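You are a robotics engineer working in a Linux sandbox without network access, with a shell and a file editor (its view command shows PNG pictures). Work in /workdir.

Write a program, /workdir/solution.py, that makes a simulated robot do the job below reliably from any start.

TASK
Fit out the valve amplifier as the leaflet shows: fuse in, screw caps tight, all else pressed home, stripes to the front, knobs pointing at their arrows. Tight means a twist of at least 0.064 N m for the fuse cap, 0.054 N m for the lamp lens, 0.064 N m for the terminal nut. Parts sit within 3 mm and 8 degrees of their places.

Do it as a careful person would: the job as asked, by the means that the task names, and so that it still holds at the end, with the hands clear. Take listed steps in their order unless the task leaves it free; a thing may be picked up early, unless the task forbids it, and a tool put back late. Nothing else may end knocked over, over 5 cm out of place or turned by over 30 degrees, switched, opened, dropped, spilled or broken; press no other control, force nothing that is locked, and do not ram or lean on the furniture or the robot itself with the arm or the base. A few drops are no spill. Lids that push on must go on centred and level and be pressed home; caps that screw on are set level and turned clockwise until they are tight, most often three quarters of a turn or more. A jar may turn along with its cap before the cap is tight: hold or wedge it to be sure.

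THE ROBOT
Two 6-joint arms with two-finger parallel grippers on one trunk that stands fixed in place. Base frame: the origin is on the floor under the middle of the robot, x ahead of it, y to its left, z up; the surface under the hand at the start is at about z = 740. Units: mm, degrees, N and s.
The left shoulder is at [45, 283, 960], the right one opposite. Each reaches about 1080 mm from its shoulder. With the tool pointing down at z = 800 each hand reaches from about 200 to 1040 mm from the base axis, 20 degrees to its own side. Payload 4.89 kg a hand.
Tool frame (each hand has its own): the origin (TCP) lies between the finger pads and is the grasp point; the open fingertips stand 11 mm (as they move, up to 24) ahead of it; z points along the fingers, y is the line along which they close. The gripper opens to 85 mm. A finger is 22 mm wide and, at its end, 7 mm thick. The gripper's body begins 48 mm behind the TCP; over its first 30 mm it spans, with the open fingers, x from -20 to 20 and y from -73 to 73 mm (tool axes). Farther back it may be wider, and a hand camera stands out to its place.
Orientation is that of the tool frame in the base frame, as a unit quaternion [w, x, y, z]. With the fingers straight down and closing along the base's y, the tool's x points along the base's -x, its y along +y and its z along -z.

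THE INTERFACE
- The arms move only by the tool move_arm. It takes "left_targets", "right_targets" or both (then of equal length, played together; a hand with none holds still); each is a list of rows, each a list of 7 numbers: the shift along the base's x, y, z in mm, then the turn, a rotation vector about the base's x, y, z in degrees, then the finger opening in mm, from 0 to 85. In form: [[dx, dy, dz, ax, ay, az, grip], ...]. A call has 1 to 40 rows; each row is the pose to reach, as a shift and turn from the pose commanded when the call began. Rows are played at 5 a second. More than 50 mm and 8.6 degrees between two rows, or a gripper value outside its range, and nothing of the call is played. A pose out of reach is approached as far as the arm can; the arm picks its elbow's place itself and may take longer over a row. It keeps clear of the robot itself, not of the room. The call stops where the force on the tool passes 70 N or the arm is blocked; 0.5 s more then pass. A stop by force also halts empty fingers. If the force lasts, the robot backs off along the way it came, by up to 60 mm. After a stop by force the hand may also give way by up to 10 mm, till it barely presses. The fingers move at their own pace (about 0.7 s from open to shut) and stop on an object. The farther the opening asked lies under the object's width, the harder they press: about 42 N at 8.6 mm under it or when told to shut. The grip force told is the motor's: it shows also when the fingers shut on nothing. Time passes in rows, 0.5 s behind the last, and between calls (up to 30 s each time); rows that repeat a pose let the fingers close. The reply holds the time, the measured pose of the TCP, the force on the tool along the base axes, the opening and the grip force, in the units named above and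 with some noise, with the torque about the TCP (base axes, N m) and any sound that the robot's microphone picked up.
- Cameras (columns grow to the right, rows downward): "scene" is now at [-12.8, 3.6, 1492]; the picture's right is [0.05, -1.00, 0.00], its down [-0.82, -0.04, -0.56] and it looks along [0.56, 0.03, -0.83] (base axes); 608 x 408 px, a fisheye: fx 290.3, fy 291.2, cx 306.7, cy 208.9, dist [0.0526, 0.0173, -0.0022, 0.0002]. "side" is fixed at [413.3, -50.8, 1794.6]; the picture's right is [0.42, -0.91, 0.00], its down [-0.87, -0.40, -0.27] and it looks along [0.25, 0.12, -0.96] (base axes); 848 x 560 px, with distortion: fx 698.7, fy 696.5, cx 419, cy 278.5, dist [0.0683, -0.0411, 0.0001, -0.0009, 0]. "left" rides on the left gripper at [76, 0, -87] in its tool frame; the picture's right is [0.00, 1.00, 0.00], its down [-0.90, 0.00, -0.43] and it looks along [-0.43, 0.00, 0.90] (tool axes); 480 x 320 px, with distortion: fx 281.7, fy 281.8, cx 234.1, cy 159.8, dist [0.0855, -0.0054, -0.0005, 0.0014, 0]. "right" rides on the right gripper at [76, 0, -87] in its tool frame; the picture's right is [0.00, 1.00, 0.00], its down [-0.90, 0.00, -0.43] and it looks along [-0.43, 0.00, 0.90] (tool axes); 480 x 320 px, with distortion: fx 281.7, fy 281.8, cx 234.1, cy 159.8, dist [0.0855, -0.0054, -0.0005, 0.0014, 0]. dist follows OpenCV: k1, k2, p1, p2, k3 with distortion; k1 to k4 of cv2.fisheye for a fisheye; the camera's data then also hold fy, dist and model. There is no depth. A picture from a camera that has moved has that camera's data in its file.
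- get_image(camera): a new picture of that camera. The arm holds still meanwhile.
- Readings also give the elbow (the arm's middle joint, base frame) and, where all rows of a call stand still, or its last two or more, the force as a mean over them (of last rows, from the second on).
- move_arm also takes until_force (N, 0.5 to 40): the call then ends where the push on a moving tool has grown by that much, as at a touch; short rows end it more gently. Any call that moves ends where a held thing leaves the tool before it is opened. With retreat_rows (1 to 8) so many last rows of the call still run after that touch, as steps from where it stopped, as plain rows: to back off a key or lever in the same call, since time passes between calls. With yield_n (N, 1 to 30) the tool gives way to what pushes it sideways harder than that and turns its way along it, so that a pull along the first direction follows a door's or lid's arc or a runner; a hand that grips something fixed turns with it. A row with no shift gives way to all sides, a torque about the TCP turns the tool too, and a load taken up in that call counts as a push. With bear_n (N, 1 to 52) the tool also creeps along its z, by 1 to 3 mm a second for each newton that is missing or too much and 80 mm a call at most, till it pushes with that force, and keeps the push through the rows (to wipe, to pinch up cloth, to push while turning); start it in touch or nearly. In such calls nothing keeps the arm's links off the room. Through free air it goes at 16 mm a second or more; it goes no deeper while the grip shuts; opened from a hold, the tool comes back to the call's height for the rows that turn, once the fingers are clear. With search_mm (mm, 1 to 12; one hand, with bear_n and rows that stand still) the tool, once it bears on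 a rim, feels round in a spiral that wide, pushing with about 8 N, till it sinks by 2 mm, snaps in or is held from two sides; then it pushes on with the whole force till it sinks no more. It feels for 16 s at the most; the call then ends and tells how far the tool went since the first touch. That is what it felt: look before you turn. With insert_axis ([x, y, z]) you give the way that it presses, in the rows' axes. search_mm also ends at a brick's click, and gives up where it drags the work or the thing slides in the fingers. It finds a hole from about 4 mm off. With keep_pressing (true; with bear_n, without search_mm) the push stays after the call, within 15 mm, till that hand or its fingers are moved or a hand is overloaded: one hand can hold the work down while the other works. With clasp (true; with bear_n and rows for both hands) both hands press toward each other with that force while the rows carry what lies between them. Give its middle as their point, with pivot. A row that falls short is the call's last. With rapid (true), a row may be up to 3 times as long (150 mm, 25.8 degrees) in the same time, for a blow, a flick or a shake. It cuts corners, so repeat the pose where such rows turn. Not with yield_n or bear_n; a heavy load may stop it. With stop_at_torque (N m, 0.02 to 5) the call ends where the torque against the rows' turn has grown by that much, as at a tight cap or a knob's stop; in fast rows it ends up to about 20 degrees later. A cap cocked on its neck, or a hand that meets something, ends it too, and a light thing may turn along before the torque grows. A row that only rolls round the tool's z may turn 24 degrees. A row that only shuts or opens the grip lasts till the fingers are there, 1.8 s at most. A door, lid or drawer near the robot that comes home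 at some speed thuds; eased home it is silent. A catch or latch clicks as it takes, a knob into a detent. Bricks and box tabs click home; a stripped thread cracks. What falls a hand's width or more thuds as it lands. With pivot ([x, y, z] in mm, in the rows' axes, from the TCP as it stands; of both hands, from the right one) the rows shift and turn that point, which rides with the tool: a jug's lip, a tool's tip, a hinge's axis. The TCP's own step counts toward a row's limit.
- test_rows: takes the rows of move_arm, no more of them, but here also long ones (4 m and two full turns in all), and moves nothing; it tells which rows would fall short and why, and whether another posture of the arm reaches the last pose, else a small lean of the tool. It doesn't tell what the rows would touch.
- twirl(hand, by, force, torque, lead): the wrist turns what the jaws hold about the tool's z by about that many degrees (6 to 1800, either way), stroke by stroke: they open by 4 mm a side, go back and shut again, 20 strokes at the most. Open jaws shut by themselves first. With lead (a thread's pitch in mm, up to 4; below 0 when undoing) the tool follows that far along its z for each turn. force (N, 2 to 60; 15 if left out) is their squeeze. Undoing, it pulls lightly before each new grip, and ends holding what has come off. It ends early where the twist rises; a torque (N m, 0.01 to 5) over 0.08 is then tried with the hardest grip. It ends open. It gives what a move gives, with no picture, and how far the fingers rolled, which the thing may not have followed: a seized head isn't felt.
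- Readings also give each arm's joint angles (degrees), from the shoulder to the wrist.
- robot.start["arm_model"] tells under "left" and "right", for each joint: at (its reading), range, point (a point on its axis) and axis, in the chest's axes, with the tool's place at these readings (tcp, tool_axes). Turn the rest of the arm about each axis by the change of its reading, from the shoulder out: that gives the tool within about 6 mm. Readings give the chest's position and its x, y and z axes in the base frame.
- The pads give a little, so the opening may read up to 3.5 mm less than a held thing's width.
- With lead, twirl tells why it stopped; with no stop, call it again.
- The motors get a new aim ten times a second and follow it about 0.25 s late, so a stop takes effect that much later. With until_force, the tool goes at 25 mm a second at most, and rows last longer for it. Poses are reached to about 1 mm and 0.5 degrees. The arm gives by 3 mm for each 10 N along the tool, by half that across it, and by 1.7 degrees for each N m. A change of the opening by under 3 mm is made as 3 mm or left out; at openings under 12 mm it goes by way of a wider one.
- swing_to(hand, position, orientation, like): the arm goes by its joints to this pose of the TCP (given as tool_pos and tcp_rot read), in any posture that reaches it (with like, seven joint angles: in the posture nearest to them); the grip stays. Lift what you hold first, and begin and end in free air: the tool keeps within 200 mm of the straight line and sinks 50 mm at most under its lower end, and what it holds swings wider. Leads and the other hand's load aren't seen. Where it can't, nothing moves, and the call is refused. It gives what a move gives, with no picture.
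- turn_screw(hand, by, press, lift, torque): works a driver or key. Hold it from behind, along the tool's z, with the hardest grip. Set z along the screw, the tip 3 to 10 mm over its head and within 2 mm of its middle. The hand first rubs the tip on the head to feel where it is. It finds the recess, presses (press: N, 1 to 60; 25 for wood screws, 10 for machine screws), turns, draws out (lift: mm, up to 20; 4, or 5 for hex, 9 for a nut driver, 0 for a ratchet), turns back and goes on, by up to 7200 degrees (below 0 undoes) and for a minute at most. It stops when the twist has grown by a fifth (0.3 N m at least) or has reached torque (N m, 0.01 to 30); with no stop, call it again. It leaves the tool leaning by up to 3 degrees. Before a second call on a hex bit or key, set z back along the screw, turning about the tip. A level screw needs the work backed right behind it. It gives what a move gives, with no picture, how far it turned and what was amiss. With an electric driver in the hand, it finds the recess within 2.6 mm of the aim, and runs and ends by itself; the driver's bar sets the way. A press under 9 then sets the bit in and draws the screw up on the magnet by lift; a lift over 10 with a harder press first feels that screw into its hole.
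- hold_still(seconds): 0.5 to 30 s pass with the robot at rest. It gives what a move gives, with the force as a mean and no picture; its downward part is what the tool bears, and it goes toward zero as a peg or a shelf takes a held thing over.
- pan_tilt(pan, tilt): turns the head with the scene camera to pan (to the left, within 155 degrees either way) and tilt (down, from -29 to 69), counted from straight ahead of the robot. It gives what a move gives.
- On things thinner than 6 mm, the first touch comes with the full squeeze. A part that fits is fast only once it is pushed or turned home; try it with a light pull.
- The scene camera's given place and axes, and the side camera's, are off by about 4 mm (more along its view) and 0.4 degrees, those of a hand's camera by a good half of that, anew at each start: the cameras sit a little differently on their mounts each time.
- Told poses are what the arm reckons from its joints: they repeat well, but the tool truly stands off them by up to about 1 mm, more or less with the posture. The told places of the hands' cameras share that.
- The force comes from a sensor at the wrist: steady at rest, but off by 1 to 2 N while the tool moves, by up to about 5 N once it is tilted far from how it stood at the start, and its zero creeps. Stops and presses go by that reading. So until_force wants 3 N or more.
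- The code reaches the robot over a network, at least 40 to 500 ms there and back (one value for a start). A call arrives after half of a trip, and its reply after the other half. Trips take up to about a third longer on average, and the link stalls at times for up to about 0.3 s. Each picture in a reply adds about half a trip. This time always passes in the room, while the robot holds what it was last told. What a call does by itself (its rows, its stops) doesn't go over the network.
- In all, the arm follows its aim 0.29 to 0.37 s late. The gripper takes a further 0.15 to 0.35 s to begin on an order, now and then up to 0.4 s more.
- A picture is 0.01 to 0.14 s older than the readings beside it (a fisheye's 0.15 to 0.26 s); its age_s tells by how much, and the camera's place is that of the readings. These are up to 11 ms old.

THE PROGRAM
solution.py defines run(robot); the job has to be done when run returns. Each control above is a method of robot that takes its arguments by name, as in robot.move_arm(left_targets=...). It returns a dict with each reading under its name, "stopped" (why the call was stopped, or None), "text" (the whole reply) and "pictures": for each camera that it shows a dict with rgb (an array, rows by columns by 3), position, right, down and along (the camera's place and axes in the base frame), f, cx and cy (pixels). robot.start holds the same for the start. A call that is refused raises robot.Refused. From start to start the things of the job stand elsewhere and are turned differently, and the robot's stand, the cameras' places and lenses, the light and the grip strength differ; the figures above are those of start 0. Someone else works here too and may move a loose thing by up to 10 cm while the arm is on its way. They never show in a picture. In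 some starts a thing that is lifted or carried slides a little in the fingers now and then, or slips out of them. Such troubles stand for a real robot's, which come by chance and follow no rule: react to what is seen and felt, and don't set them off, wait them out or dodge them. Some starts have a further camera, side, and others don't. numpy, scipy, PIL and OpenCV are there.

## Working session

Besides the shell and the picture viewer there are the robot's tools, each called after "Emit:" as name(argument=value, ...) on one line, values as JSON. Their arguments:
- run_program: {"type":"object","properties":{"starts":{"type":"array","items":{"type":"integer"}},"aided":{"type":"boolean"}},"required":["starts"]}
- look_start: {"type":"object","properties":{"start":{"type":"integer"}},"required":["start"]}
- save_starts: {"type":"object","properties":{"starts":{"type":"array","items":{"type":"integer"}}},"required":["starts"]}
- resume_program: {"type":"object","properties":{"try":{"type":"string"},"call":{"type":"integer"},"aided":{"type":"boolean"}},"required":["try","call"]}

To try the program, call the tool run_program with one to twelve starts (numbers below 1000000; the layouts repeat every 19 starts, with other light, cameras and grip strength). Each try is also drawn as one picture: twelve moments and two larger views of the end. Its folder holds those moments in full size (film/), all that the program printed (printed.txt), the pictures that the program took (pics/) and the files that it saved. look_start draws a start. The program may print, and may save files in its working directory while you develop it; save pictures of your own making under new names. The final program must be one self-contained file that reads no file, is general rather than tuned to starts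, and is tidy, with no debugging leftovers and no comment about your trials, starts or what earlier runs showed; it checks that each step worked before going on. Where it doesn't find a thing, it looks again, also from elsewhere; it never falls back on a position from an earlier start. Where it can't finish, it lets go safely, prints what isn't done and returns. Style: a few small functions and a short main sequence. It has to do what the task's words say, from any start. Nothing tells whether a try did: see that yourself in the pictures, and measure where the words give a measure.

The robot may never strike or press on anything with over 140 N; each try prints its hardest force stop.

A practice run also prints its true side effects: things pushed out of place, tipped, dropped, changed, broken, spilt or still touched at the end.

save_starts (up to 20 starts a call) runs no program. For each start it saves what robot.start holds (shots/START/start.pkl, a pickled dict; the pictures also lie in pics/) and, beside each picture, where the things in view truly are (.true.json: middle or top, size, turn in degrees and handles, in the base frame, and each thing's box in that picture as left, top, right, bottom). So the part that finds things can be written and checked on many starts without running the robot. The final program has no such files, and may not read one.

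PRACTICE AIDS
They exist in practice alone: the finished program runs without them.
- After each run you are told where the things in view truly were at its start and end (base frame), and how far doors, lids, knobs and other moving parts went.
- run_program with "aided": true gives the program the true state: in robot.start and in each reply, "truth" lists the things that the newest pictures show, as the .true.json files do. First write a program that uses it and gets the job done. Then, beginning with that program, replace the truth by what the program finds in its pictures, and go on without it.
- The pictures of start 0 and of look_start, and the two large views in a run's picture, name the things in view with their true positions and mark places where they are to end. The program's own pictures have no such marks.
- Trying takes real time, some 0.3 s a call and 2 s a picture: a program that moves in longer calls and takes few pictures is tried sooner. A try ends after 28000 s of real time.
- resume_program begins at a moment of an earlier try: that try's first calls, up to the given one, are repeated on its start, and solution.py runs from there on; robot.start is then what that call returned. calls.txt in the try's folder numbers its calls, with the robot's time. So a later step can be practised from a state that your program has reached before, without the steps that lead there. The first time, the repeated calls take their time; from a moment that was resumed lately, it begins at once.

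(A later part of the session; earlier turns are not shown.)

```bash
cd /workdir/dev; cat d_arm.py e_parts.py
```

```text
# ---------------------------------------------------------------- the arms

SPAN, ROLL = 812.0, 165.0
STROKE = 90     # how far the hand turns at a time when it screws something on
PARKED = (280, 640, 1080, 20, 0)
PALM = [box((-20, -40, -85), (20, 40, -48)), drum(38, -113, -85), box((62, -22, -118), (97, 22, -81)),
        box((-55, -17, -129), (-30, 17, -78))]
WRIST_BALLS = [(50, 0, -120, 22), (0, 0, -145, 42), (0, 0, -195, 45), (0, 0, -242, 60)]
TRUNK = [box((-200, -480, 0), (130, 480, 1050)), box((-200, -130, 0), (130, 130, 1600))]


@cache
def hand_balls(gap):
    edges = np.vstack([solid.corners(-2.5) for solid in PALM if not solid.round])
    return np.vstack([solid.balls() for solid in PALM + finger_solids(gap)] + [WRIST_BALLS, np.c_[edges, np.full(len(edges), 3)]])


def raised(stance, by):
    return stance + np.multiply.outer(by, [0, 0, 1, 0, 0])


def backed(stance, by):
    """The stance drawn back along its own fingers."""
    way = tool_pose(stance)[..., :3, 2] * np.asarray(by)[..., None]
    return stance - np.concatenate([way, 0 * way[..., :2]], -1)


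class Arm:
    """One arm: its readings, its reach and its plain moves."""

    def __init__(self, robot, side):
        self.robot, self.side = robot, side
        self.sign = 1 if side == "left" else -1
        self.shoulder = np.array(robot.start["chest position"]) + (60, 420 * self.sign, 0)
        self.mount, self.grip, self.snapped = MOUNT, 85.0, False
        self.load = self.hold = self.origin = None
        self.tried = np.zeros((0, 5))       # the stances with which it has reached for parts, and their twins
        self.read(robot.start)

    def read(self, reply):
        w, x, y, z = reply[self.side + "_tcp_rot"]
        self.tool = pose(reply[self.side + "_tool_pos"], Rotation.from_quat([x, y, z, w]).as_rotvec(degrees=True))
        self.gap, self.force = reply[self.side + "_finger_gap"], np.array(reply[self.side + "_contact_force"])
        self.snapped |= "snap" in str(reply.get("heard"))
        return reply

    def mirrored(self, stance):
        """This arm's match of a stance of the left arm."""
        return np.array(stance, float) * [1, self.sign, 1, self.sign, 1]

    def links(self, tool):
        """Where the wrist's joints lie for tool poses, how far the arm spans and how far the hand rolls."""
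        z = tool[..., :3, 2]
        wrist = tool[..., :3, 3] - 242 * z
        out = wrist - self.shoulder
        aside = np.degrees(np.arcsin(np.minimum(134 / np.hypot(out[..., 0], out[..., 1]), 1)))
        plane = bearing(out) + self.sign * aside
        across = spoke(plane + 90)
        stem = unit(np.cross(z, across))
        joints = np.stack([wrist - 100 * stem + self.sign * share * across for share in (0, 67, 134)], -2)
        roll = np.degrees(np.arctan2((tool[..., :3, 1] * stem).sum(-1), -(tool[..., :3, 0] * stem).sum(-1)))
        return joints, np.linalg.norm(joints[..., -1, :] - self.shoulder, axis=-1), roll, plane

    def leeway(self, stance):
        """About how far the arm is from its joints' ends, from the other shoulder and from folding onto itself."""
        tool = tool_pose(stance)
        _, span, roll, plane = self.links(tool)
        fold = (tool[..., :3, 2] * spoke(plane + 90 * self.sign)).sum(-1)
        return np.min([SPAN - span, span - 220, 2 * (ROLL - np.abs(roll)), 5 * (57 + plane * self.sign), 200 * (0.76 - fold)], 0)

    def strain(self, stance):
        """A cost that grows as the arm nears its limits."""
        _, span, roll, _ = self.links(tool_pose(stance))
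        return (span - 770).clip(0) / 10 + (np.abs(roll) - 110).clip(0) / 15

    def within_reach(self, stance):
        """The stance, shifted toward the shoulder or away from it as far as needed."""
        shifted = stance + np.outer(sorted(range(-80, 300, 5), key=abs), [*unit(self.shoulder[:2] - stance[:2]), 0, 0, 0])
        return shifted[(self.leeway(shifted) > 0).argmax()]

    def unwound(self, stance):
        """The same stance, with its heading counted the way that the wrist really turns."""
        *_, roll, plane = self.links(tool_pose(stance))
        return np.r_[stance[:3], plane - roll + wrap(stance[3] - plane + roll), stance[4]]

    @property
    def stance(self):
        return self.unwound(stance_of(self.tool))

    def stance_for(self, place):
        """The stance that puts the held part at this pose."""
        return stance_of(place @ inverse(self.hold))

    def play(self, stances, **options):
        return self.follow(tool_pose(stances), **options)

    def follow(self, tools, **options):
        """Play tool poses as the rows of one call; returns why it was stopped, if it was."""
        shifts = np.round(tools[:, :3, 3] - self.tool[:3, 3])
        rows = np.c_[shifts, turn_between(self.tool, tools), np.full(len(tools), self.grip)]
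        stopped = self.read(self.robot.move_arm(**{self.side + "_targets": rows.tolist()}, **options))["stopped"]
        if self.load:
            self.load.place = self.tool @ self.hold
            if self.gap < self.load.kind.radius:
                name, self.load = self.load.kind.name, None
                raise Trouble(f"the {name} left the fingers")
        return stopped

    def glide(self, goal, step=35.0):
        """Go straight through free air."""
        for allowed in (1.2, 4):
            path = between(self.stance, self.unwound(goal), step, 8)
            for first in range(0, len(path), 20):
                if stopped := self.play(path[first:first + 20]):
                    raise Trouble(f"the {self.side} arm was {stopped}")
            if np.linalg.norm(self.tool[:3, 3] - goal[:3]) < allowed:
                return
        raise Trouble(f"the {self.side} arm fell short")

    def feel(self, goal, force, step=2.0):
        """Creep straight to the goal; tells whether a touch ended the move before."""
        path = between(self.stance, self.unwound(goal), step, 3)
        return any(self.play(path[first:first + 40], until_force=force) for first in range(0, len(path), 40))

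    def sink(self, level, force, step=2.0):
        """Creep straight down to below the level, till a touch; returns how far above the level that was."""
        self.feel(raised(self.stance, level - self.stance[2] - 4 - force / 2), force, step)
        return self.stance[2] - level

    def search(self, spread=3):
        """Feel round in a spiral while bearing down."""
        self.play([self.stance] * 2, bear_n=9, search_mm=spread, insert_axis=[0, 0, -1])

    def sweep(self):
        """Turn slowly through a good quarter while bearing down; where the held part catches, feel round for its holes."""
        start = self.stance
        for _ in range(4):
            turn = min(start[3] + 96 - self.stance[3], 50)
            if turn < 3 or self.stance[2] < start[2] - 2:
                return
            if self.play(between(self.stance, self.stance + [0, 0, 0, turn, 0], 1, 1.3), bear_n=7, stop_at_torque=0.07):
                self.rise(3)
                self.play([np.r_[start[:2], self.stance[2:]]])
                self.search(2)

    def is_caught(self):
        """Whether a nudge to either side shows the held part to stand in something."""
        aside, pushes = np.round(2.3 * self.tool[:3, 1]), []
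        for shift in (aside + UP, -2 * aside, aside - UP):
            self.play([self.stance + np.r_[shift, 0, 0]] * 3)
            pushes.append(self.force @ unit(aside))
        return pushes[1] - pushes[0] > 3

    def stroke(self, lead):
        """Screw on by one stroke and turn the open hand back; tells whether the twist rose."""
        start = self.tool
        reply = self.read(self.robot.twirl(hand=self.side, by=STROKE, force=15, torque=0.1, lead=lead))
        self.grip, back = self.gap, bearing((inverse(self.tool) @ start)[:3, 0])
        self.follow(np.array([self.tool @ upright(0, turn) for turn in np.linspace(0, back, int(abs(back) / 8) + 2)]))
        return "torque" in (reply["stopped"] or "")

    def rise(self, by):
        self.play(between(self.stance, raised(self.stance, by), 15, 8))

    def set_grip(self, grip):
        self.grip = float(np.clip(grip, 0, 85))
        self.play([self.stance] * 2)

    def look(self):
        return View(self.robot.get_image(camera=self.side)["pictures"][self.side], self)


# ---------------------------------------------------------------- the parts

@dataclass(eq=False)
class Kind:
    """A sort of part. Its own frame stands in the middle of its bottom, with x toward its mark."""
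    name: str
    profile: list       # (radius, height) from below
    tint: tuple         # logarithms of red over green and of blue over green; None for glass
    holds: tuple        # heights at which the fingertips may take it, best first
    pins: float = 0     # how far its pins stand out below
    mark: tuple = ()    # the ends of its stripe or pointer, as (radius, height)
    period: float = 0   # the turn after which it fits its seat again; 0 if any turn will do
    lead: float = 0     # the pitch of its thread
    flats: float = 0    # the angle between its flats, if it has any

    @property
    def radius(self):
        return max(r for r, _ in self.profile)

    @property
    def height(self):
        return self.profile[-1][1]


GREY = (0.03, -0.06)
FUSE = Kind("fuse", [(3.1, 0), (3.1, 32)], None, (22,))
FUSE_CAP = Kind("fuse cap", [(9.1, 0), (9.1, 25.5)], GREY, (10,), lead=1.5)
LENS = Kind("lamp lens", [(8.8, 0), (8.8, 9), (7.3, 13.5), (4, 16.5), (1, 17.5)], (0.49, -1.35), (3,), lead=1.25)
BLACK_NUT = Kind("black nut", [(7.6, 0), (7.6, 16)], GREY, (4,), lead=1.0)
RED_NUT = Kind("red nut", [(7.6, 0), (7.6, 16)], (0.8, -0.07), (4,), lead=1.0)
KNOB = Kind("knob", [(11, 0), (11, 16)], GREY, (4,), mark=((4, 16.5), (10, 16.5)), period=360, flats=30)
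CAPACITOR = Kind("capacitor", [(13.4, 0), (13.4, 54)], (-0.33, 0.38), (25, 36), 11, ((13.5, 4), (13.5, 40)), 360)
CAN = Kind("screening can", [(15, 0), (15, 56), (13.3, 58)], GREY, (30, 40))
DRIVER = Kind("driver valve", [(10, 0), (10, 40), (7, 47), (3, 50)], None, (22,), 10, period=90)
RECTIFIER = Kind("rectifier", [(16.5, 0), (16, 72), (12, 81), (5, 86)], None, (45, 56), 14, ((17, 3), (17, 17)), 360)
OUTPUT = Kind("output valve", [(16.7, 0), (16.7, 26), (21.3, 65), (20, 76), (13, 92), (11, 103), (4, 108)],
              None, (52,), 14, ((17, 3), (17, 21)), 360)
RACK_STOCK = [(FUSE, -105, 34, 4), (DRIVER, -105, -34, SHELF), (DRIVER, -35, -34, SHELF), (RECTIFIER, 35, -34, SHELF),
              (OUTPUT, 105, -34, SHELF), (OUTPUT, 105, 34, SHELF)]


@dataclass(eq=False)
class Seat:
    """Where a part belongs on the chassis, as the leaflet shows it."""
    kind: Kind
    at: tuple           # of the part's bottom, when it is home
    entry: float        # how far above home it first meets the seat
    slack: float        # how near to home it comes under a light push once it has entered
    turns: float = 0    # of its thread
    facing: float = -90

    @property
    def snaps(self):
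        return not self.turns and self.kind is not FUSE

    @property
    def hover(self):
        return self.entry + 20

    def place(self, chassis, like=None):
        """The pose of the part at home; of all that will do, the one that is turned most like the given pose."""
        home, period = chassis @ upright(self.at, self.facing), self.kind.period
        turn = 0 if like is None else wrap(bearing(like[:3, 0]) - bearing(home[:3, 0]))
        return home @ upright(0, period * round(turn / period) if period else turn)

    def holds(self, part, chassis):
        return part.matches(Part(self.kind, self.place(chassis)))


SEATS = [Seat(FUSE, (-128, -62, 52), 20, 9), Seat(FUSE_CAP, (-128, -62, 62), 22, 5, 1.8), Seat(LENS, (-87, -62, 54), 7, 4.7, 2),
         Seat(BLACK_NUT, (128, -62, 55), 13, 7, 6), Seat(RED_NUT, (87, -62, 55), 13, 7, 6),
         *(Seat(KNOB, (x, -62, 53), 11, 6, facing=90) for x in (-42, 0, 42)),
         *(Seat(CAPACITOR, (x, 58, DECK), 11, 8) for x in (-48, 48)),
         *(Seat(DRIVER, (x, -3, DECK), 10, 6.8) for x in (-29, 29)),
         *(Seat(CAN, (x, -3, DECK), 50, 4.2) for x in (-29, 29)),
         Seat(RECTIFIER, (0, 58, DECK), 14, 9), *(Seat(OUTPUT, (x, -3, DECK), 14, 9) for x in (-88, 88))]


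def lying_pose(kind, middle, toward):
    """The pose of a part that lies with its middle there and its top toward that bearing."""
    return upright(middle, toward) @ pose((-kind.height / 2, 0, 0), (0, 90, 0))


@dataclass(eq=False)
class Part:
    kind: Kind
    place: np.ndarray
    keyed: bool = False     # whether its turn about its own axis is known
    seated: bool = False    # whether it has been put in its seat, and only awaits the check
    score: float = 0.0      # how well it stood out in the survey
    quality: float = 0.0    # how well its outline showed when it was last fitted

    @property
    def lies(self):
        return abs(self.place[2, 2]) < 0.7

    @property
    def inverted(self):
        return self.place[2, 2] < -0.7

    @property
    def middle(self):
        return carry(self.place, UP * self.kind.height / 2)

    @property
    def top(self):
        return self.middle[2] + (self.kind.radius if self.lies else self.kind.height / 2)

    @property
    def lift(self):
        """How far it has to be lifted to be clear of what it rests on or in."""
        return 14 + (0 if self.lies else 16 if self.kind is FUSE else self.kind.pins)

    def solids(self):
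        kind = self.kind
        shoulder = min(max(z for r, z in kind.profile if r > 0.85 * kind.radius) + 5, kind.height)
        tiers = [(1, 0, shoulder), (0.8, shoulder, kind.height), (0.5, -kind.pins, 0)]
        return [drum(share * kind.radius, bottom, top).moved(self.place) for share, bottom, top in tiers if top > bottom]

    def flipped(self):
        return self.place @ pose(UP * self.kind.height, (180, 0, 0))

    def best_of(self, views):
        return sorted((v for v in views if v.shows(self.middle)), key=lambda v: np.linalg.norm(v.eye - self.middle))[:6]

    def matches(self, other):
        return self.kind is other.kind and np.linalg.norm(self.middle - other.middle) < 15

    def refit(self, views, reach, solids=()):
        """Correct the pose by the views; returns the number of outline points that were in sight."""
        def outline(eye):
            rows = lathe_outline(self.kind.profile, eye)
            return rows[carry(self.place, rows[:, :3])[:, 2] > floor]

        floor = TABLE + SHELF if self.kind is FUSE and abs(self.middle[2] - TABLE - SHELF) < 2 else 0
        moves = SLIDING * [[1], [1], [80 / self.kind.height]] if self.lies else SLIDING[:2]
        self.place, self.quality, seen = fit(views, outline, self.place, moves, reach, solids)
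        return seen

    def has_tint(self, views, solids=()):
        kind = self.kind
        if kind.tint is None:
            return True
        inside = carry(self.place, [0.3 * kind.radius * spoke(a) + UP * kind.height * z
                                    for a in (0, 120, 240) for z in np.linspace(0.2, 0.8, 5)])
        seen = np.vstack([v.sample(v.project(inside)[None])[0][v.shows(inside, v.in_front(solids, self.middle))] for v in views])
        if not len(seen):
            return False
        red, green, blue = np.log(np.median(seen, 0) + 8)
        misses = np.outer(np.linspace(1, 2, 11), kind.tint) - (red - green, blue - green)
        return np.linalg.norm(misses, axis=1).min() < 0.16 + 0.3 * np.hypot(*kind.tint)

    def mark_in(self, view, solids=()):
        """How plainly the view shows the stripe or pointer, and by how much it stands off the part's x."""
        radius, height = np.linspace(*self.kind.mark, 8).T[..., None, None]
        angles = np.arange(-180.0, 180)
        lanes = [carry(self.place, radius * spoke(angles) + side * spoke(angles + 90) + UP * height) for side in (-3, 0, 3)]
        left, mid, right = (np.log(view.sample(view.project(lane)).min(-1).clip(0) + 12) for lane in lanes)
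        outward = UP if np.ptp(height) == 0 else spoke(angles)
        facing = (unit(view.eye - lanes[1]) * (outward @ self.place[:3, :3].T)).sum(-1)
        shown = view.shows(lanes[1], view.in_front(solids, lanes[1].mean((0, 1)))) & (facing > 0.2)
        score = ((mid - np.maximum(left, right)) * shown).sum(0) / np.maximum(shown.sum(0), 4)
        offsets = wrap(angles - angles[score.argmax()])
        weights = (score - 0.4 * score.max()).clip(1e-9) * (np.abs(offsets) < 30)
        return score.max(), angles[score.argmax()] + np.average(offsets, weights=weights)

    def pattern(self, views, solids=()):
        """How much the bottom's face looks like one, with pins or a dark hollow: 0 if it is unseen, less if it is plain."""
        face = carry(self.place, [r * self.kind.radius * spoke(a) for r in (0.15, 0.35, 0.55, 0.75) for a in range(0, 360, 20)])
        for view in views:
            shown, square = view.shows(face, view.in_front(solids, face[0])), unit(face[0] - view.eye) @ self.place[:3, 2]
            if square > 0.15 and shown.mean() > 0.8:
                shades = np.log((view.sample(view.project(face[shown])[None]).clip(0) + 8) / (np.median(view.rgb) + 8))
                return square * (shades.std() - 0.3 * np.percentile(shades.mean(-1), 20) - 0.45)
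        return 0


def flat_outline(kind, lies):
    """The level above its floor at which a part shows best from above, and its outline there."""
    if not lies:
        radius, level = max(((r, z) for r, z in kind.profile if r > 0.85 * kind.radius), key=lambda corner: corner[1])
        return level, arc(0, radius, np.arange(0, 360, 7.5))
    half, radius = kind.height / 2, kind.radius
    flanks = [line((-half, y * radius, 0), (half, y * radius, 0), 16) for y in (-1, -1, -0.7, -0.35, 0, 0.35, 0.7, 1, 1)]
    ends = [line((x * half, -radius, 0), (x * half, radius, 0), 9) for x in (-1.3, -1.15, -1, -1, 1, 1, 1.15, 1.3)]
    return radius, np.vstack(flanks + ends)


def spot_parts(views, kinds, floor, spread, allowed, solids):
    """Whatever may be one of these kinds of part, standing or lying at the level floor where allowed."""
    grid, fields, parts = level_grid(*spread, floor, 1.3), {}, []
    allowed = allowed(grid)
    for kind, lies in product(kinds, (False, True)):
        level, rows = flat_outline(kind, lies)
        step = round(level / 4) * 4
        if step not in fields:
            fields[step] = edge_field(views, grid + UP * step, solids)
        yaws = np.arange(0, 180, 300 / kind.height) if lies else [0]
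        for place, score in sightings(fields[step], grid, rows, yaws, 16, allowed):
            part = Part(kind, lying_pose(kind, place[:3, 3] + UP * level, bearing(place[:3, 0])) if lies else place, score=score)
            near = part.best_of(views)
            if score > 0.25 and len(near) > 1 and part.has_tint(near, solids) and part.refit(near, 4, solids) > 20:
                parts.append(part)
    return parts
```

```bash
cd /workdir/dev; cat f_bench.py g_plan.py
```

```text
# ---------------------------------------------------------------- the bench

SURVEY_ROWS = [[(440, y, 1010, 0, 0) for y in (437, 312, 187, 62)],
               [(630, y, 1010, 0, 0) for y in (62, 187, 312, 437)],
               [(850, 350, 1010, -90, 0), (830, 110, 1010, -100, 0), (850, 150, 1010, 80, 0)]]
SCAN_ROW = [(610, y, 1110, 0, 25) for y in range(50, 800, 100)]
CRUISE = 940.0
DECK_LOOKS = [(130, -25, 0), (90, 0, 0), (0, 0, 50), (0, 20, -50), (-90, 0, 0), (-130, -25, 0)]


class Clutter:
    """Whatever else stands on the bench, as columns under the points that a scan found.

    Just behind the farthest of them a wall is reckoned with, and things that may hang on it.
    """
    PITCH, LOW, SHAPE = 7.0, np.array([200, -950, TABLE]), np.array([150, 272, 60])

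    def __init__(self, points):
        x, y, z = self.cells(points)
        tops = np.full(self.SHAPE[:2], -1)
        np.maximum.at(tops, (x, y), z)
        tops[[0, -1]] = tops[:, [0, -1]] = -1
        free = np.arange(self.SHAPE[2]) > tops[..., None]
        far = int(np.percentile(x, 99.5)) if len(x) else self.SHAPE[0] - 1
        free[far + 5:] = free[far:, :, -4:] = False
        self.room = distance_transform_edt(free, self.PITCH).astype(np.float32)

    def cells(self, points):
        return tuple(np.moveaxis(((points - self.LOW) / self.PITCH).round().astype(int).clip(0, self.SHAPE - 1), -1, 0))

    def distance(self, points):
        return self.room[self.cells(points)]


class Bench:
    """What is known of the things on the bench, and how the hands get about among them."""

    def __init__(self, robot):
        self.arms = [Arm(robot, "left"), Arm(robot, "right")]
        self.active = None
        self.chassis = self.rack = self.area = None
        self.cloud = np.zeros((0, 3))
        self.clutter = Clutter(self.cloud)
        self.loose = []         # the parts that wait
        self.fitted = []        # the seats that are done
        self.attempts = Counter()
        self.first_views, self.first_parts = [], []
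        self.doubts = []        # sightings that did not bear a closer look

    def fixtures(self):
        known = [(self.chassis, CHASSIS), (self.rack, [RACK])]
        return [solid.moved(place) for place, solids in known if place is not None for solid in solids]

    def solids(self, without=None):
        parts = self.loose + [Part(seat.kind, seat.place(self.chassis)) for seat in self.fitted]
        return self.fixtures() + [solid for part in parts if part is not without for solid in part.solids()]

    def room(self, arm, stances, gap, solids, load=(), enough=12.0, leeway=0.0):
        """How far the hand, its wrist and its load stay from everything, for each stance; below 0 if out of reach."""
        room = np.where(arm.leeway(stances) > leeway, enough, -99.0)
        if room.max(initial=0) > 0:
            tools, balls = tool_pose(stances[room > 0]), np.vstack([hand_balls(round(gap)), *load])
            points = np.concatenate([carry(tools, balls[:, :3]), arm.links(tools)[0]], 1)
            radii = np.r_[balls[:, 3], 60, 60, 65]
            free = np.minimum(points[..., 2] - TABLE, self.clutter.distance(points)) - radii
            room[room > 0] = np.minimum(free, clearance(solids + TRUNK, points, radii, enough)).min(1)
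        return room

    def route(self, arm, goal, give):
        """The corners of the lowest free way to the goal, or None. It may pass the arm's reckoned limits by give."""
        start, goal, solids = arm.stance, arm.unwound(goal), self.solids()
        load = [solid.moved(inverse(arm.tool) @ pose(-sag * UP)).balls()
                for solid in (arm.load.solids() if arm.load else ()) for sag in (0, 12)]
        leeway = min(0, arm.leeway(start), arm.leeway(goal)) - give

        def room(a, b):
            return self.room(arm, between(a, b, 10, 5), arm.gap, solids, load, leeway=leeway).min()

        def way_out(end, height):
            """The stance at that height over the end, if the way between them is free."""
            over = arm.within_reach(raised(end, max(height - end[2], 0)))
            return over if room(end, over) > np.clip(room(end, end) - 3, -50, 1) else None

        lowest = min(start[2], goal[2])
        if np.abs(goal - start).max() < 10 or (lowest > CRUISE or np.hypot(*(goal - start)[:2]) < 60) and room(start, goal) > 9:
            return [goal]
        for height in np.arange(lowest if load else max(lowest, CRUISE), 1130, 15):
            up, over = way_out(start, height), way_out(goal, height)
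            if up is not None and over is not None and room(up, over) > 9:
                return [up, over, goal]
        hub = np.r_[520, 150 * arm.sign, 1050, (start[3] + goal[3]) / 2, 0]
        up, over = (next((way for way in (way_out(end, height) for height in np.arange(1050, TABLE, -15))
                          if way is not None and room(way, hub) > 9), None) for end in (start, goal))
        return None if up is None or over is None else [up, hub, over, goal]

    def travel(self, arm, goal, grip=None):
        """Take the arm to the goal, with the other one out of its way."""
        if self.active not in (None, arm):
            self.park(self.active)
        self.active = arm
        if grip is not None and grip < arm.grip:
            arm.set_grip(grip)
        corners = self.route(arm, goal, 4) or self.route(arm, goal, 50)
        if not corners:
            raise Trouble(f"no free way for the {arm.side} arm")
        for corner in corners:
            if np.abs(corner - arm.stance).max() > 0.9:
                arm.glide(corner)
        if grip is not None and grip > arm.grip:
            arm.set_grip(grip)

    def park(self, arm):
        self.active = arm
        self.travel(arm, arm.mirrored(PARKED))
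        self.active = None

    def look_from(self, arm, stance):
        self.travel(arm, arm.within_reach(stance), 85)
        return arm.look()

    def look_at(self, point, toward, distance, without=None):
        """A picture of the point, from as near to that direction and distance as a hand can get."""
        solids, options = self.solids(without), []
        heading, lean, away = np.array(list(product(range(-180, 180, 15), range(-30, 31, 15), distance + np.arange(0, 160, 50)))).T
        stances = np.c_[np.zeros((len(away), 3)), heading, lean]
        cameras = tool_pose(stances) @ MOUNT
        back = -cameras[:, :3, :3] @ unit(np.array([0, -0.08, 1]))
        stances[:, :3] = point + back * away[:, None] - cameras[:, :3, 3]
        sight = point + back[:, None] * np.arange(15, distance, 6)[:, None]
        hidden = (np.minimum(clearance(solids, sight), self.clutter.distance(sight)).min(1) / -8 + 1).clip(0, 2)
        cost = np.degrees(np.arccos((back @ unit(toward)).clip(-1, 1))) + 0.15 * away + 0.1 * np.abs(lean) + 30 * hidden
        for arm in self.arms:
            room = np.min([self.room(arm, raised(stances, share * (CRUISE - stances[:, 2]).clip(0)), 85, self.solids(),
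                                     enough=15, leeway=-40 * share) for share in (0, 1)], 0)
            total = cost + arm.strain(stances) + 12 * (arm is not self.active) + 1000 * (room < 14)
            options.append((total.min(), arm, stances[total.argmin()]))
        total, arm, stance = min(options, key=lambda option: option[0])
        if total > 1000:
            raise Trouble("no hand gets a look there")
        return self.look_from(arm, stance)

    def survey(self):
        """Look over the whole bench, and find the chassis, the rack and the parts that are still to go in."""
        first = self.area is None
        rows = SURVEY_ROWS + [SCAN_ROW] * first
        for arm in self.arms:
            self.park(arm)
        halves = [[[self.look_from(arm, arm.mirrored(s)) for s in row] for row in rows] for arm in self.arms]
        rows = [sorted(left + right, key=lambda view: view.eye[1]) for left, right in zip(*halves)]
        views = rows[0] + rows[1] + rows[2]
        chassis = find_plate(views, DECK_MARKS, self.chassis)
        rack = None if chassis is None else find_plate(views, RACK_MARKS, self.rack, [s.moved(chassis) for s in CHASSIS])
        if rack is None:
            raise Trouble("the chassis or the rack is not to be seen")
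        self.chassis = chassis
        self.put_rack(rack)
        if first:
            self.loose = [Part(kind, rack @ upright(at, 180), keyed=True) for kind, *at in RACK_STOCK]
            self.sift(scan([rows[0], rows[1], rows[3]]))
            for arm in reversed(self.arms):
                self.set_up_camera(arm)
            self.sift(scan([rows[0], rows[1], rows[3]]))
            self.put_rack(fit(views, lambda eye: RACK_MARKS, rack, PLATE_MOVES, 4, self.fixtures()[:-1])[0])
        self.take_stock(views)
        self.sift(self.cloud)
        if first:
            corners = [solid.corners() for solid in self.solids()]
            self.area = Delaunay(np.vstack(corners)[:, :2])
            self.first_views, self.first_parts = views, [replace(part) for part in self.loose]

    def put_rack(self, rack):
        """Take note of the rack's pose. What stands in it goes along; parts that stand in nothing are forgotten."""
        self.loose = [part for part in self.loose if part.place[2, 3] > TABLE + 3 and not part.lies
                      and self.doubts_on(part) < 2]
        for part in self.loose:
            if RACK.moved(self.rack).distance(part.place[:3, 3]) < 2:
                part.place = rack @ inverse(self.rack) @ part.place
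        self.rack = rack

    def sift(self, cloud):
        """Strike the points of known things from a scan, which leaves the clutter."""
        if len(cloud):
            self.cloud = cloud[clearance(self.solids(), cloud * [1, 1, 0] + UP * (TABLE + 10)) > 14]
        self.clutter = Clutter(self.cloud)

    def set_up_camera(self, arm):
        middle, views = self.chassis[:3, 3], []
        for turn, lean, aside in DECK_LOOKS:
            heading = bearing(middle - arm.shoulder) + turn * arm.sign
            place = middle + aside * self.chassis[:3, 0] - (3 * lean + 20) * spoke(heading)
            stances = np.array([arm.within_reach(np.r_[place[:2], z, heading, lean]) for z in range(930, 1050, 20)])
            views.append(self.look_from(arm, stances[(self.room(arm, stances, 85, self.solids()) > 11).argmax()]))
        self.chassis = calibrate(views, self.chassis)

    def take_stock(self, views):
        """Find the parts that are still missing: on the table, or else on the rack or the chassis."""
        wanted = Counter(seat.kind for seat in SEATS if seat not in self.fitted) - Counter(part.kind for part in self.loose)
        slabs = self.fixtures()[0], self.fixtures()[-1]
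        floors = [(TABLE, BENCH, lambda grid: clearance(slabs, grid + UP) > 5)]
        for slab in slabs[::-1][:2 if self.first_views else 1]:
            corners = slab.corners()
            floors.append((corners[:, 2].max(), (corners.min(0), corners.max(0)), lambda grid, s=slab: s.distance(grid) < 1))
        rated = []
        for floor, spread, allowed in floors:
            solids = [solid for solid in self.solids() if solid.corners()[:, 2].max() > floor + 3]
            rated += [(self.merit(part, views), part) for part in spot_parts(views, list(+wanted), floor, spread, allowed, solids)]
            self.adopt(rated, wanted, 0.06)
        self.adopt(rated, wanted, 0.015)

    def adopt(self, rated, wanted, least):
        for merit, part in sorted(rated, key=lambda pair: -pair[0]):
            if wanted[part.kind] > 0 and merit > least and clearance(self.solids(), part.middle[None])[0] > 0.6 * part.kind.radius:
                wanted[part.kind] -= 1
                self.loose.append(part)

    def doubts_on(self, part):
        return sum(map(part.matches, self.doubts))

    def merit(self, part, views):
        """How far a sighting is to be trusted."""
        top = np.r_[part.middle[:2], part.top]
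        sights = [top + np.outer(np.arange(35, 400, 5), unit(view.eye - top)) for view in part.best_of(views)]
        merit = part.quality * part.score * np.mean([self.clutter.distance(sight).min() > 4 for sight in sights])
        if merit < 0.06:
            return 0
        side, chassis_side = carry(inverse(self.rack), [part.middle, self.chassis[:3, 3]])[:, 1]
        beyond_rack = side * np.sign(chassis_side) < -100
        remote = np.linalg.norm(part.middle - self.chassis[:3, 3]) > 550
        unusual = part.lies != (part.kind in (CAN, CAPACITOR)) and part.kind is not FUSE_CAP
        merit *= 0.5 ** sum([beyond_rack, remote, unusual, 1.5 * self.doubts_on(part)])
        return merit * 0.4 * (part.kind.tint is not None) if self.is_stranger(part) else merit

    def is_stranger(self, part):
        """Whether the sighting is of something that was there from the first, and was not one of the parts."""
        if not self.first_views or any(map(part.matches, self.first_parts)):
            return False
        then = replace(part)
        then.refit(part.best_of(self.first_views), 2)
        return then.quality > 0.7 * part.quality


# ---------------------------------------------------------------- planning

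@dataclass
class Move:
    """Take the part with this stance, and bring it to the target pose."""
    arm: Arm
    pick: np.ndarray
    width: float
    opening: float
    target: np.ndarray
    cost: float


def grasps(part):
    """Rows of stance, width, cost and span for all the ways in which the fingers may take the part where it is."""
    kind, ways, place = part.kind, [], part.flipped() if part.inverted else part.place
    width, length = 2 * kind.radius, kind.height + kind.pins
    if part.lies:
        top = bearing(place[:3, 2])
        shares = {0.5: 0.4, 0.62: 0.6, 0.38: 1.4, 0.75: 1.6, 0.25: 4, 0.85: 8, 0.15: 8}     # of its length, and their costs
        for share, turn, lean in product(shares, (0, 180), (0, 15, 25, 35, 45, 55, -15, -25, -35, -45, -55)):
            ways.append((share * kind.height, top + turn, lean, width, shares[share], width))
        for skew, turn, lean in product((15, -15, 30, -30), (0, 180), (0, 10, -10)):
            span = (width + 22 * abs(spoke(skew)[1])) / spoke(skew)[0]
            ways.append((kind.height / 2, top + turn + skew, lean, width, 6 + abs(skew) / 5, span))
        for turn, lean in product((90, -90), range(-30, 31, 5)) if length < 72 else ():
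            ways.append((length / 2 - kind.pins, top + turn, lean, length, 4, length))
    else:
        leans = (35, -35, 55, -55) if part.inverted else (0, 2, -2, 4, -4) if kind.lead else (0, 8, -8, 20, -20)
        for hold, turn, lean in product(kind.holds, np.arange(kind.flats / 2, 360, kind.flats or 15), leans):
            cost = 3 * kind.holds.index(hold) + 3 * (lean != 0) + abs(lean) / (2 if kind.lead else 8)
            ways.append((hold, bearing(place[:3, 0]) + turn, lean, width, cost, width))
    along, heading, lean, width, cost, span = np.array(ways, float).T
    corner, cosine = 11 * np.abs(np.sin(np.radians(lean))), np.cos(np.radians(lean))
    depth = np.minimum(7, (kind.radius - min(2.5, kind.radius / 2) - corner) / cosine) if part.lies else 0
    stances = np.c_[carry(place, np.outer(along if part.lies else along + corner, UP)), heading, lean]
    return np.c_[backed(stances, fingertip(width) - depth), width, cost, span]


def settled(part, stance):
    """The part's pose once the fingers have shut on it, which draws a lying part into line with them."""
    skew = wrap(stance[3] - bearing(part.place[:3, 2]), 90) * part.lies
    return upright(part.middle, skew) @ pose(-part.middle) @ part.place


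def standoff(stance, gap, top):
    """How far the hand has to draw back for its fingertips to be well over the level top."""
    lean = np.radians(stance[..., 4])
    return (top + 12 + 11 * np.abs(np.sin(lean)) - stance[..., 2]) / np.cos(lean) + fingertip(gap)


def access(bench, arm, stances, gap, top, lift, solids, turns=()):
    """The room that the hand has at each stance, when it draws back from there, when it lifts and when it turns."""
    room = bench.room(arm, stances, gap, solids)
    ways = [(backed(stances, share * standoff(stances, gap, top)), 0) for share in (1, 0.6, 0.3)] + [(raised(stances, lift), 0)]
    for way, leeway in ways + [(stances + [0, 0, 0, turn, 0], -15) for turn in turns]:
        room[room > 0] = np.minimum(room[room > 0], bench.room(arm, way[room > 0], gap, solids, leeway=leeway))
    return room


def crowding(room):
    return np.where(room > 1.2, 30 / room.clip(1.2, 10), np.inf)


def possible_picks(bench, arm, part, solids):
    """Rows of stance, width, cost and opening for the grasps that the arm can get at."""
    rows, picks = grasps(part), []
    for span, spare in product(np.unique(rows[:, 7]), (14, 7)):
        some, opening = rows[rows[:, 7] == span], min(max(span + spare, 15), 85)
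        room = access(bench, arm, some[:, :5], opening, part.top, part.lift, solids)
        cost = some[:, 6] + crowding(room) + arm.strain(some[:, :5]) + 4 * (spare < 10) + (arm is not bench.active)
        cost += 6 * (np.abs(wrap(some[:, None, :5] - arm.tried)) < [25, 25, 25, 20, 12]).all(2).sum(1)
        picks.append(np.c_[some[:, :6], cost, np.full(len(some), opening)])
    picks = np.vstack(picks)
    return picks[np.isfinite(picks[:, 6])]


def moves_to(bench, arm, part, picks, goal, solids, seat=None):
    """The moves that bring the part to where goal is and into its posture, cheapest first."""
    kind = part.kind
    tilts = (0,) if goal.lies == part.lies else (-90, 90)
    index, turn, tilt = np.array(list(product(range(len(picks)), range(0, 360, 15), tilts)), int).reshape(-1, 3).T
    holds = (inverse(tool_pose(picks[:, :5])) @ [settled(part, pick) for pick in picks])[index]
    headings = picks[index, 3] + turn + (0 if part.lies else bearing(goal.place[:3, 0]) - bearing(part.place[:3, 0]))
    puts = np.c_[np.zeros((len(index), 3)), wrap(headings), picks[index, 4] + tilt]
    targets = tool_pose(puts) @ holds
    puts[:, :3] = goal.middle - carry(targets, UP[None] * kind.height / 2)[:, 0]
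    targets[:, :3, 3] += puts[:, :3]
    cost = picks[index, 6] + np.abs(puts[:, 4]) / 20
    fits = (np.abs(targets[:, 2, 2] - goal.place[2, 2]) < 0.1) & (np.abs(puts[:, 4]) < 66)
    if seat and kind.period and (part.keyed or not kind.mark):
        fits &= np.abs(wrap(turn, kind.period)) < 1
        cost += 4 * ((holds[:, :3, 0] @ [1, 0, 0] < 0.55) & bool(kind.mark) & (not kind.flats))
    for width in np.unique(picks[:, 5]):
        some = np.flatnonzero(fits & (picks[index, 5] == width))
        _, sample, same = np.unique(puts[some].round(), axis=0, return_index=True, return_inverse=True)
        stances = puts[some[sample]]
        lift, turns = (seat.hover, range(-STROKE, 0, 30) if seat.turns else ()) if seat else (goal.lift, ())
        room = access(bench, arm, stances, width + 9, goal.top, lift, solids, turns)
        cost[some] += (crowding(room) + arm.strain(stances))[same.ravel()]
    order = [i for i in np.argsort(cost) if fits[i] and np.isfinite(cost[i])]
    _, firsts = np.unique(np.round(bearing(targets[order, :3, 2 if goal.lies else 0]) / 45), return_index=True)
    return [Move(arm, picks[index[i], :5], *picks[index[i], [5, 7]], targets[i], cost[i]) for i in np.take(order, np.sort(firsts))]


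def open_spots(bench, near, solids):
    """A few places among the known things, clear of the table's front edge and with much room round them."""
    spots = level_grid(*BENCH, TABLE, 15).reshape(-1, 3)
    for toward_edge in (0, 50):
        spots = spots[bench.area.find_simplex(spots[:, :2] - (toward_edge, 0)) >= 0]
    room = np.minimum(clearance(solids, spots + 10 * UP, enough=100), bench.clutter.distance(spots + 10 * UP))
    worth, chosen = np.where(room > 40, room - 0.1 * np.linalg.norm(spots - near, axis=1), -np.inf), []
    while len(chosen) < 6 and np.isfinite(worth.max()):
        chosen.append(spots[worth.argmax()])
        worth[np.linalg.norm(spots - chosen[-1], axis=1) < 80] = -np.inf
    return chosen


def resting_places(bench, part, seat, lies, solids):
    """Where the part may wait between two grasps: on the table, or with its pins in a hole of the rack."""
    kind = part.kind
    if kind.pins and not lies:
        holes = RACK_HOLES if kind is CAPACITOR else [(x, y, z) for k, x, y, z in RACK_STOCK if k is kind]
        rests = [Part(kind, bench.rack @ upright(hole)) for hole in holes]
        return [rest for rest in rests if clearance(solids, rest.middle[None])[0] > kind.radius]
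    spots = open_spots(bench, (part.middle + seat.place(bench.chassis)[:3, 3]) / 2, solids)
    return [Part(kind, lying_pose(kind, spot + UP * kind.radius, 0) if lies else upright(spot)) for spot in spots]


def first_move(bench, part, seat, regrasps, solids):
    """The first move of a way into the seat with so many regrasps, or None."""
    if regrasps < part.lies + 2 * part.inverted:
        return None
    picks = [(arm, possible_picks(bench, arm, part, solids)) for arm in bench.arms]

    def moves(goal, seat=None):
        found = [move for arm, rows in picks if len(rows) for move in moves_to(bench, arm, part, rows, goal, solids, seat)]
        return sorted(found, key=lambda move: move.cost)[:4]

    if not regrasps:
        return next(iter(moves(Part(part.kind, seat.place(bench.chassis)), seat)), None)
    rests = resting_places(bench, part, seat, part.inverted or part.lies and regrasps > 1, solids)
    for move in sorted((move for rest in rests for move in moves(rest)), key=lambda move: move.cost)[:12]:
        if first_move(bench, Part(part.kind, move.target, keyed=part.keyed and not part.lies), seat, regrasps - 1, solids):
            return move
```

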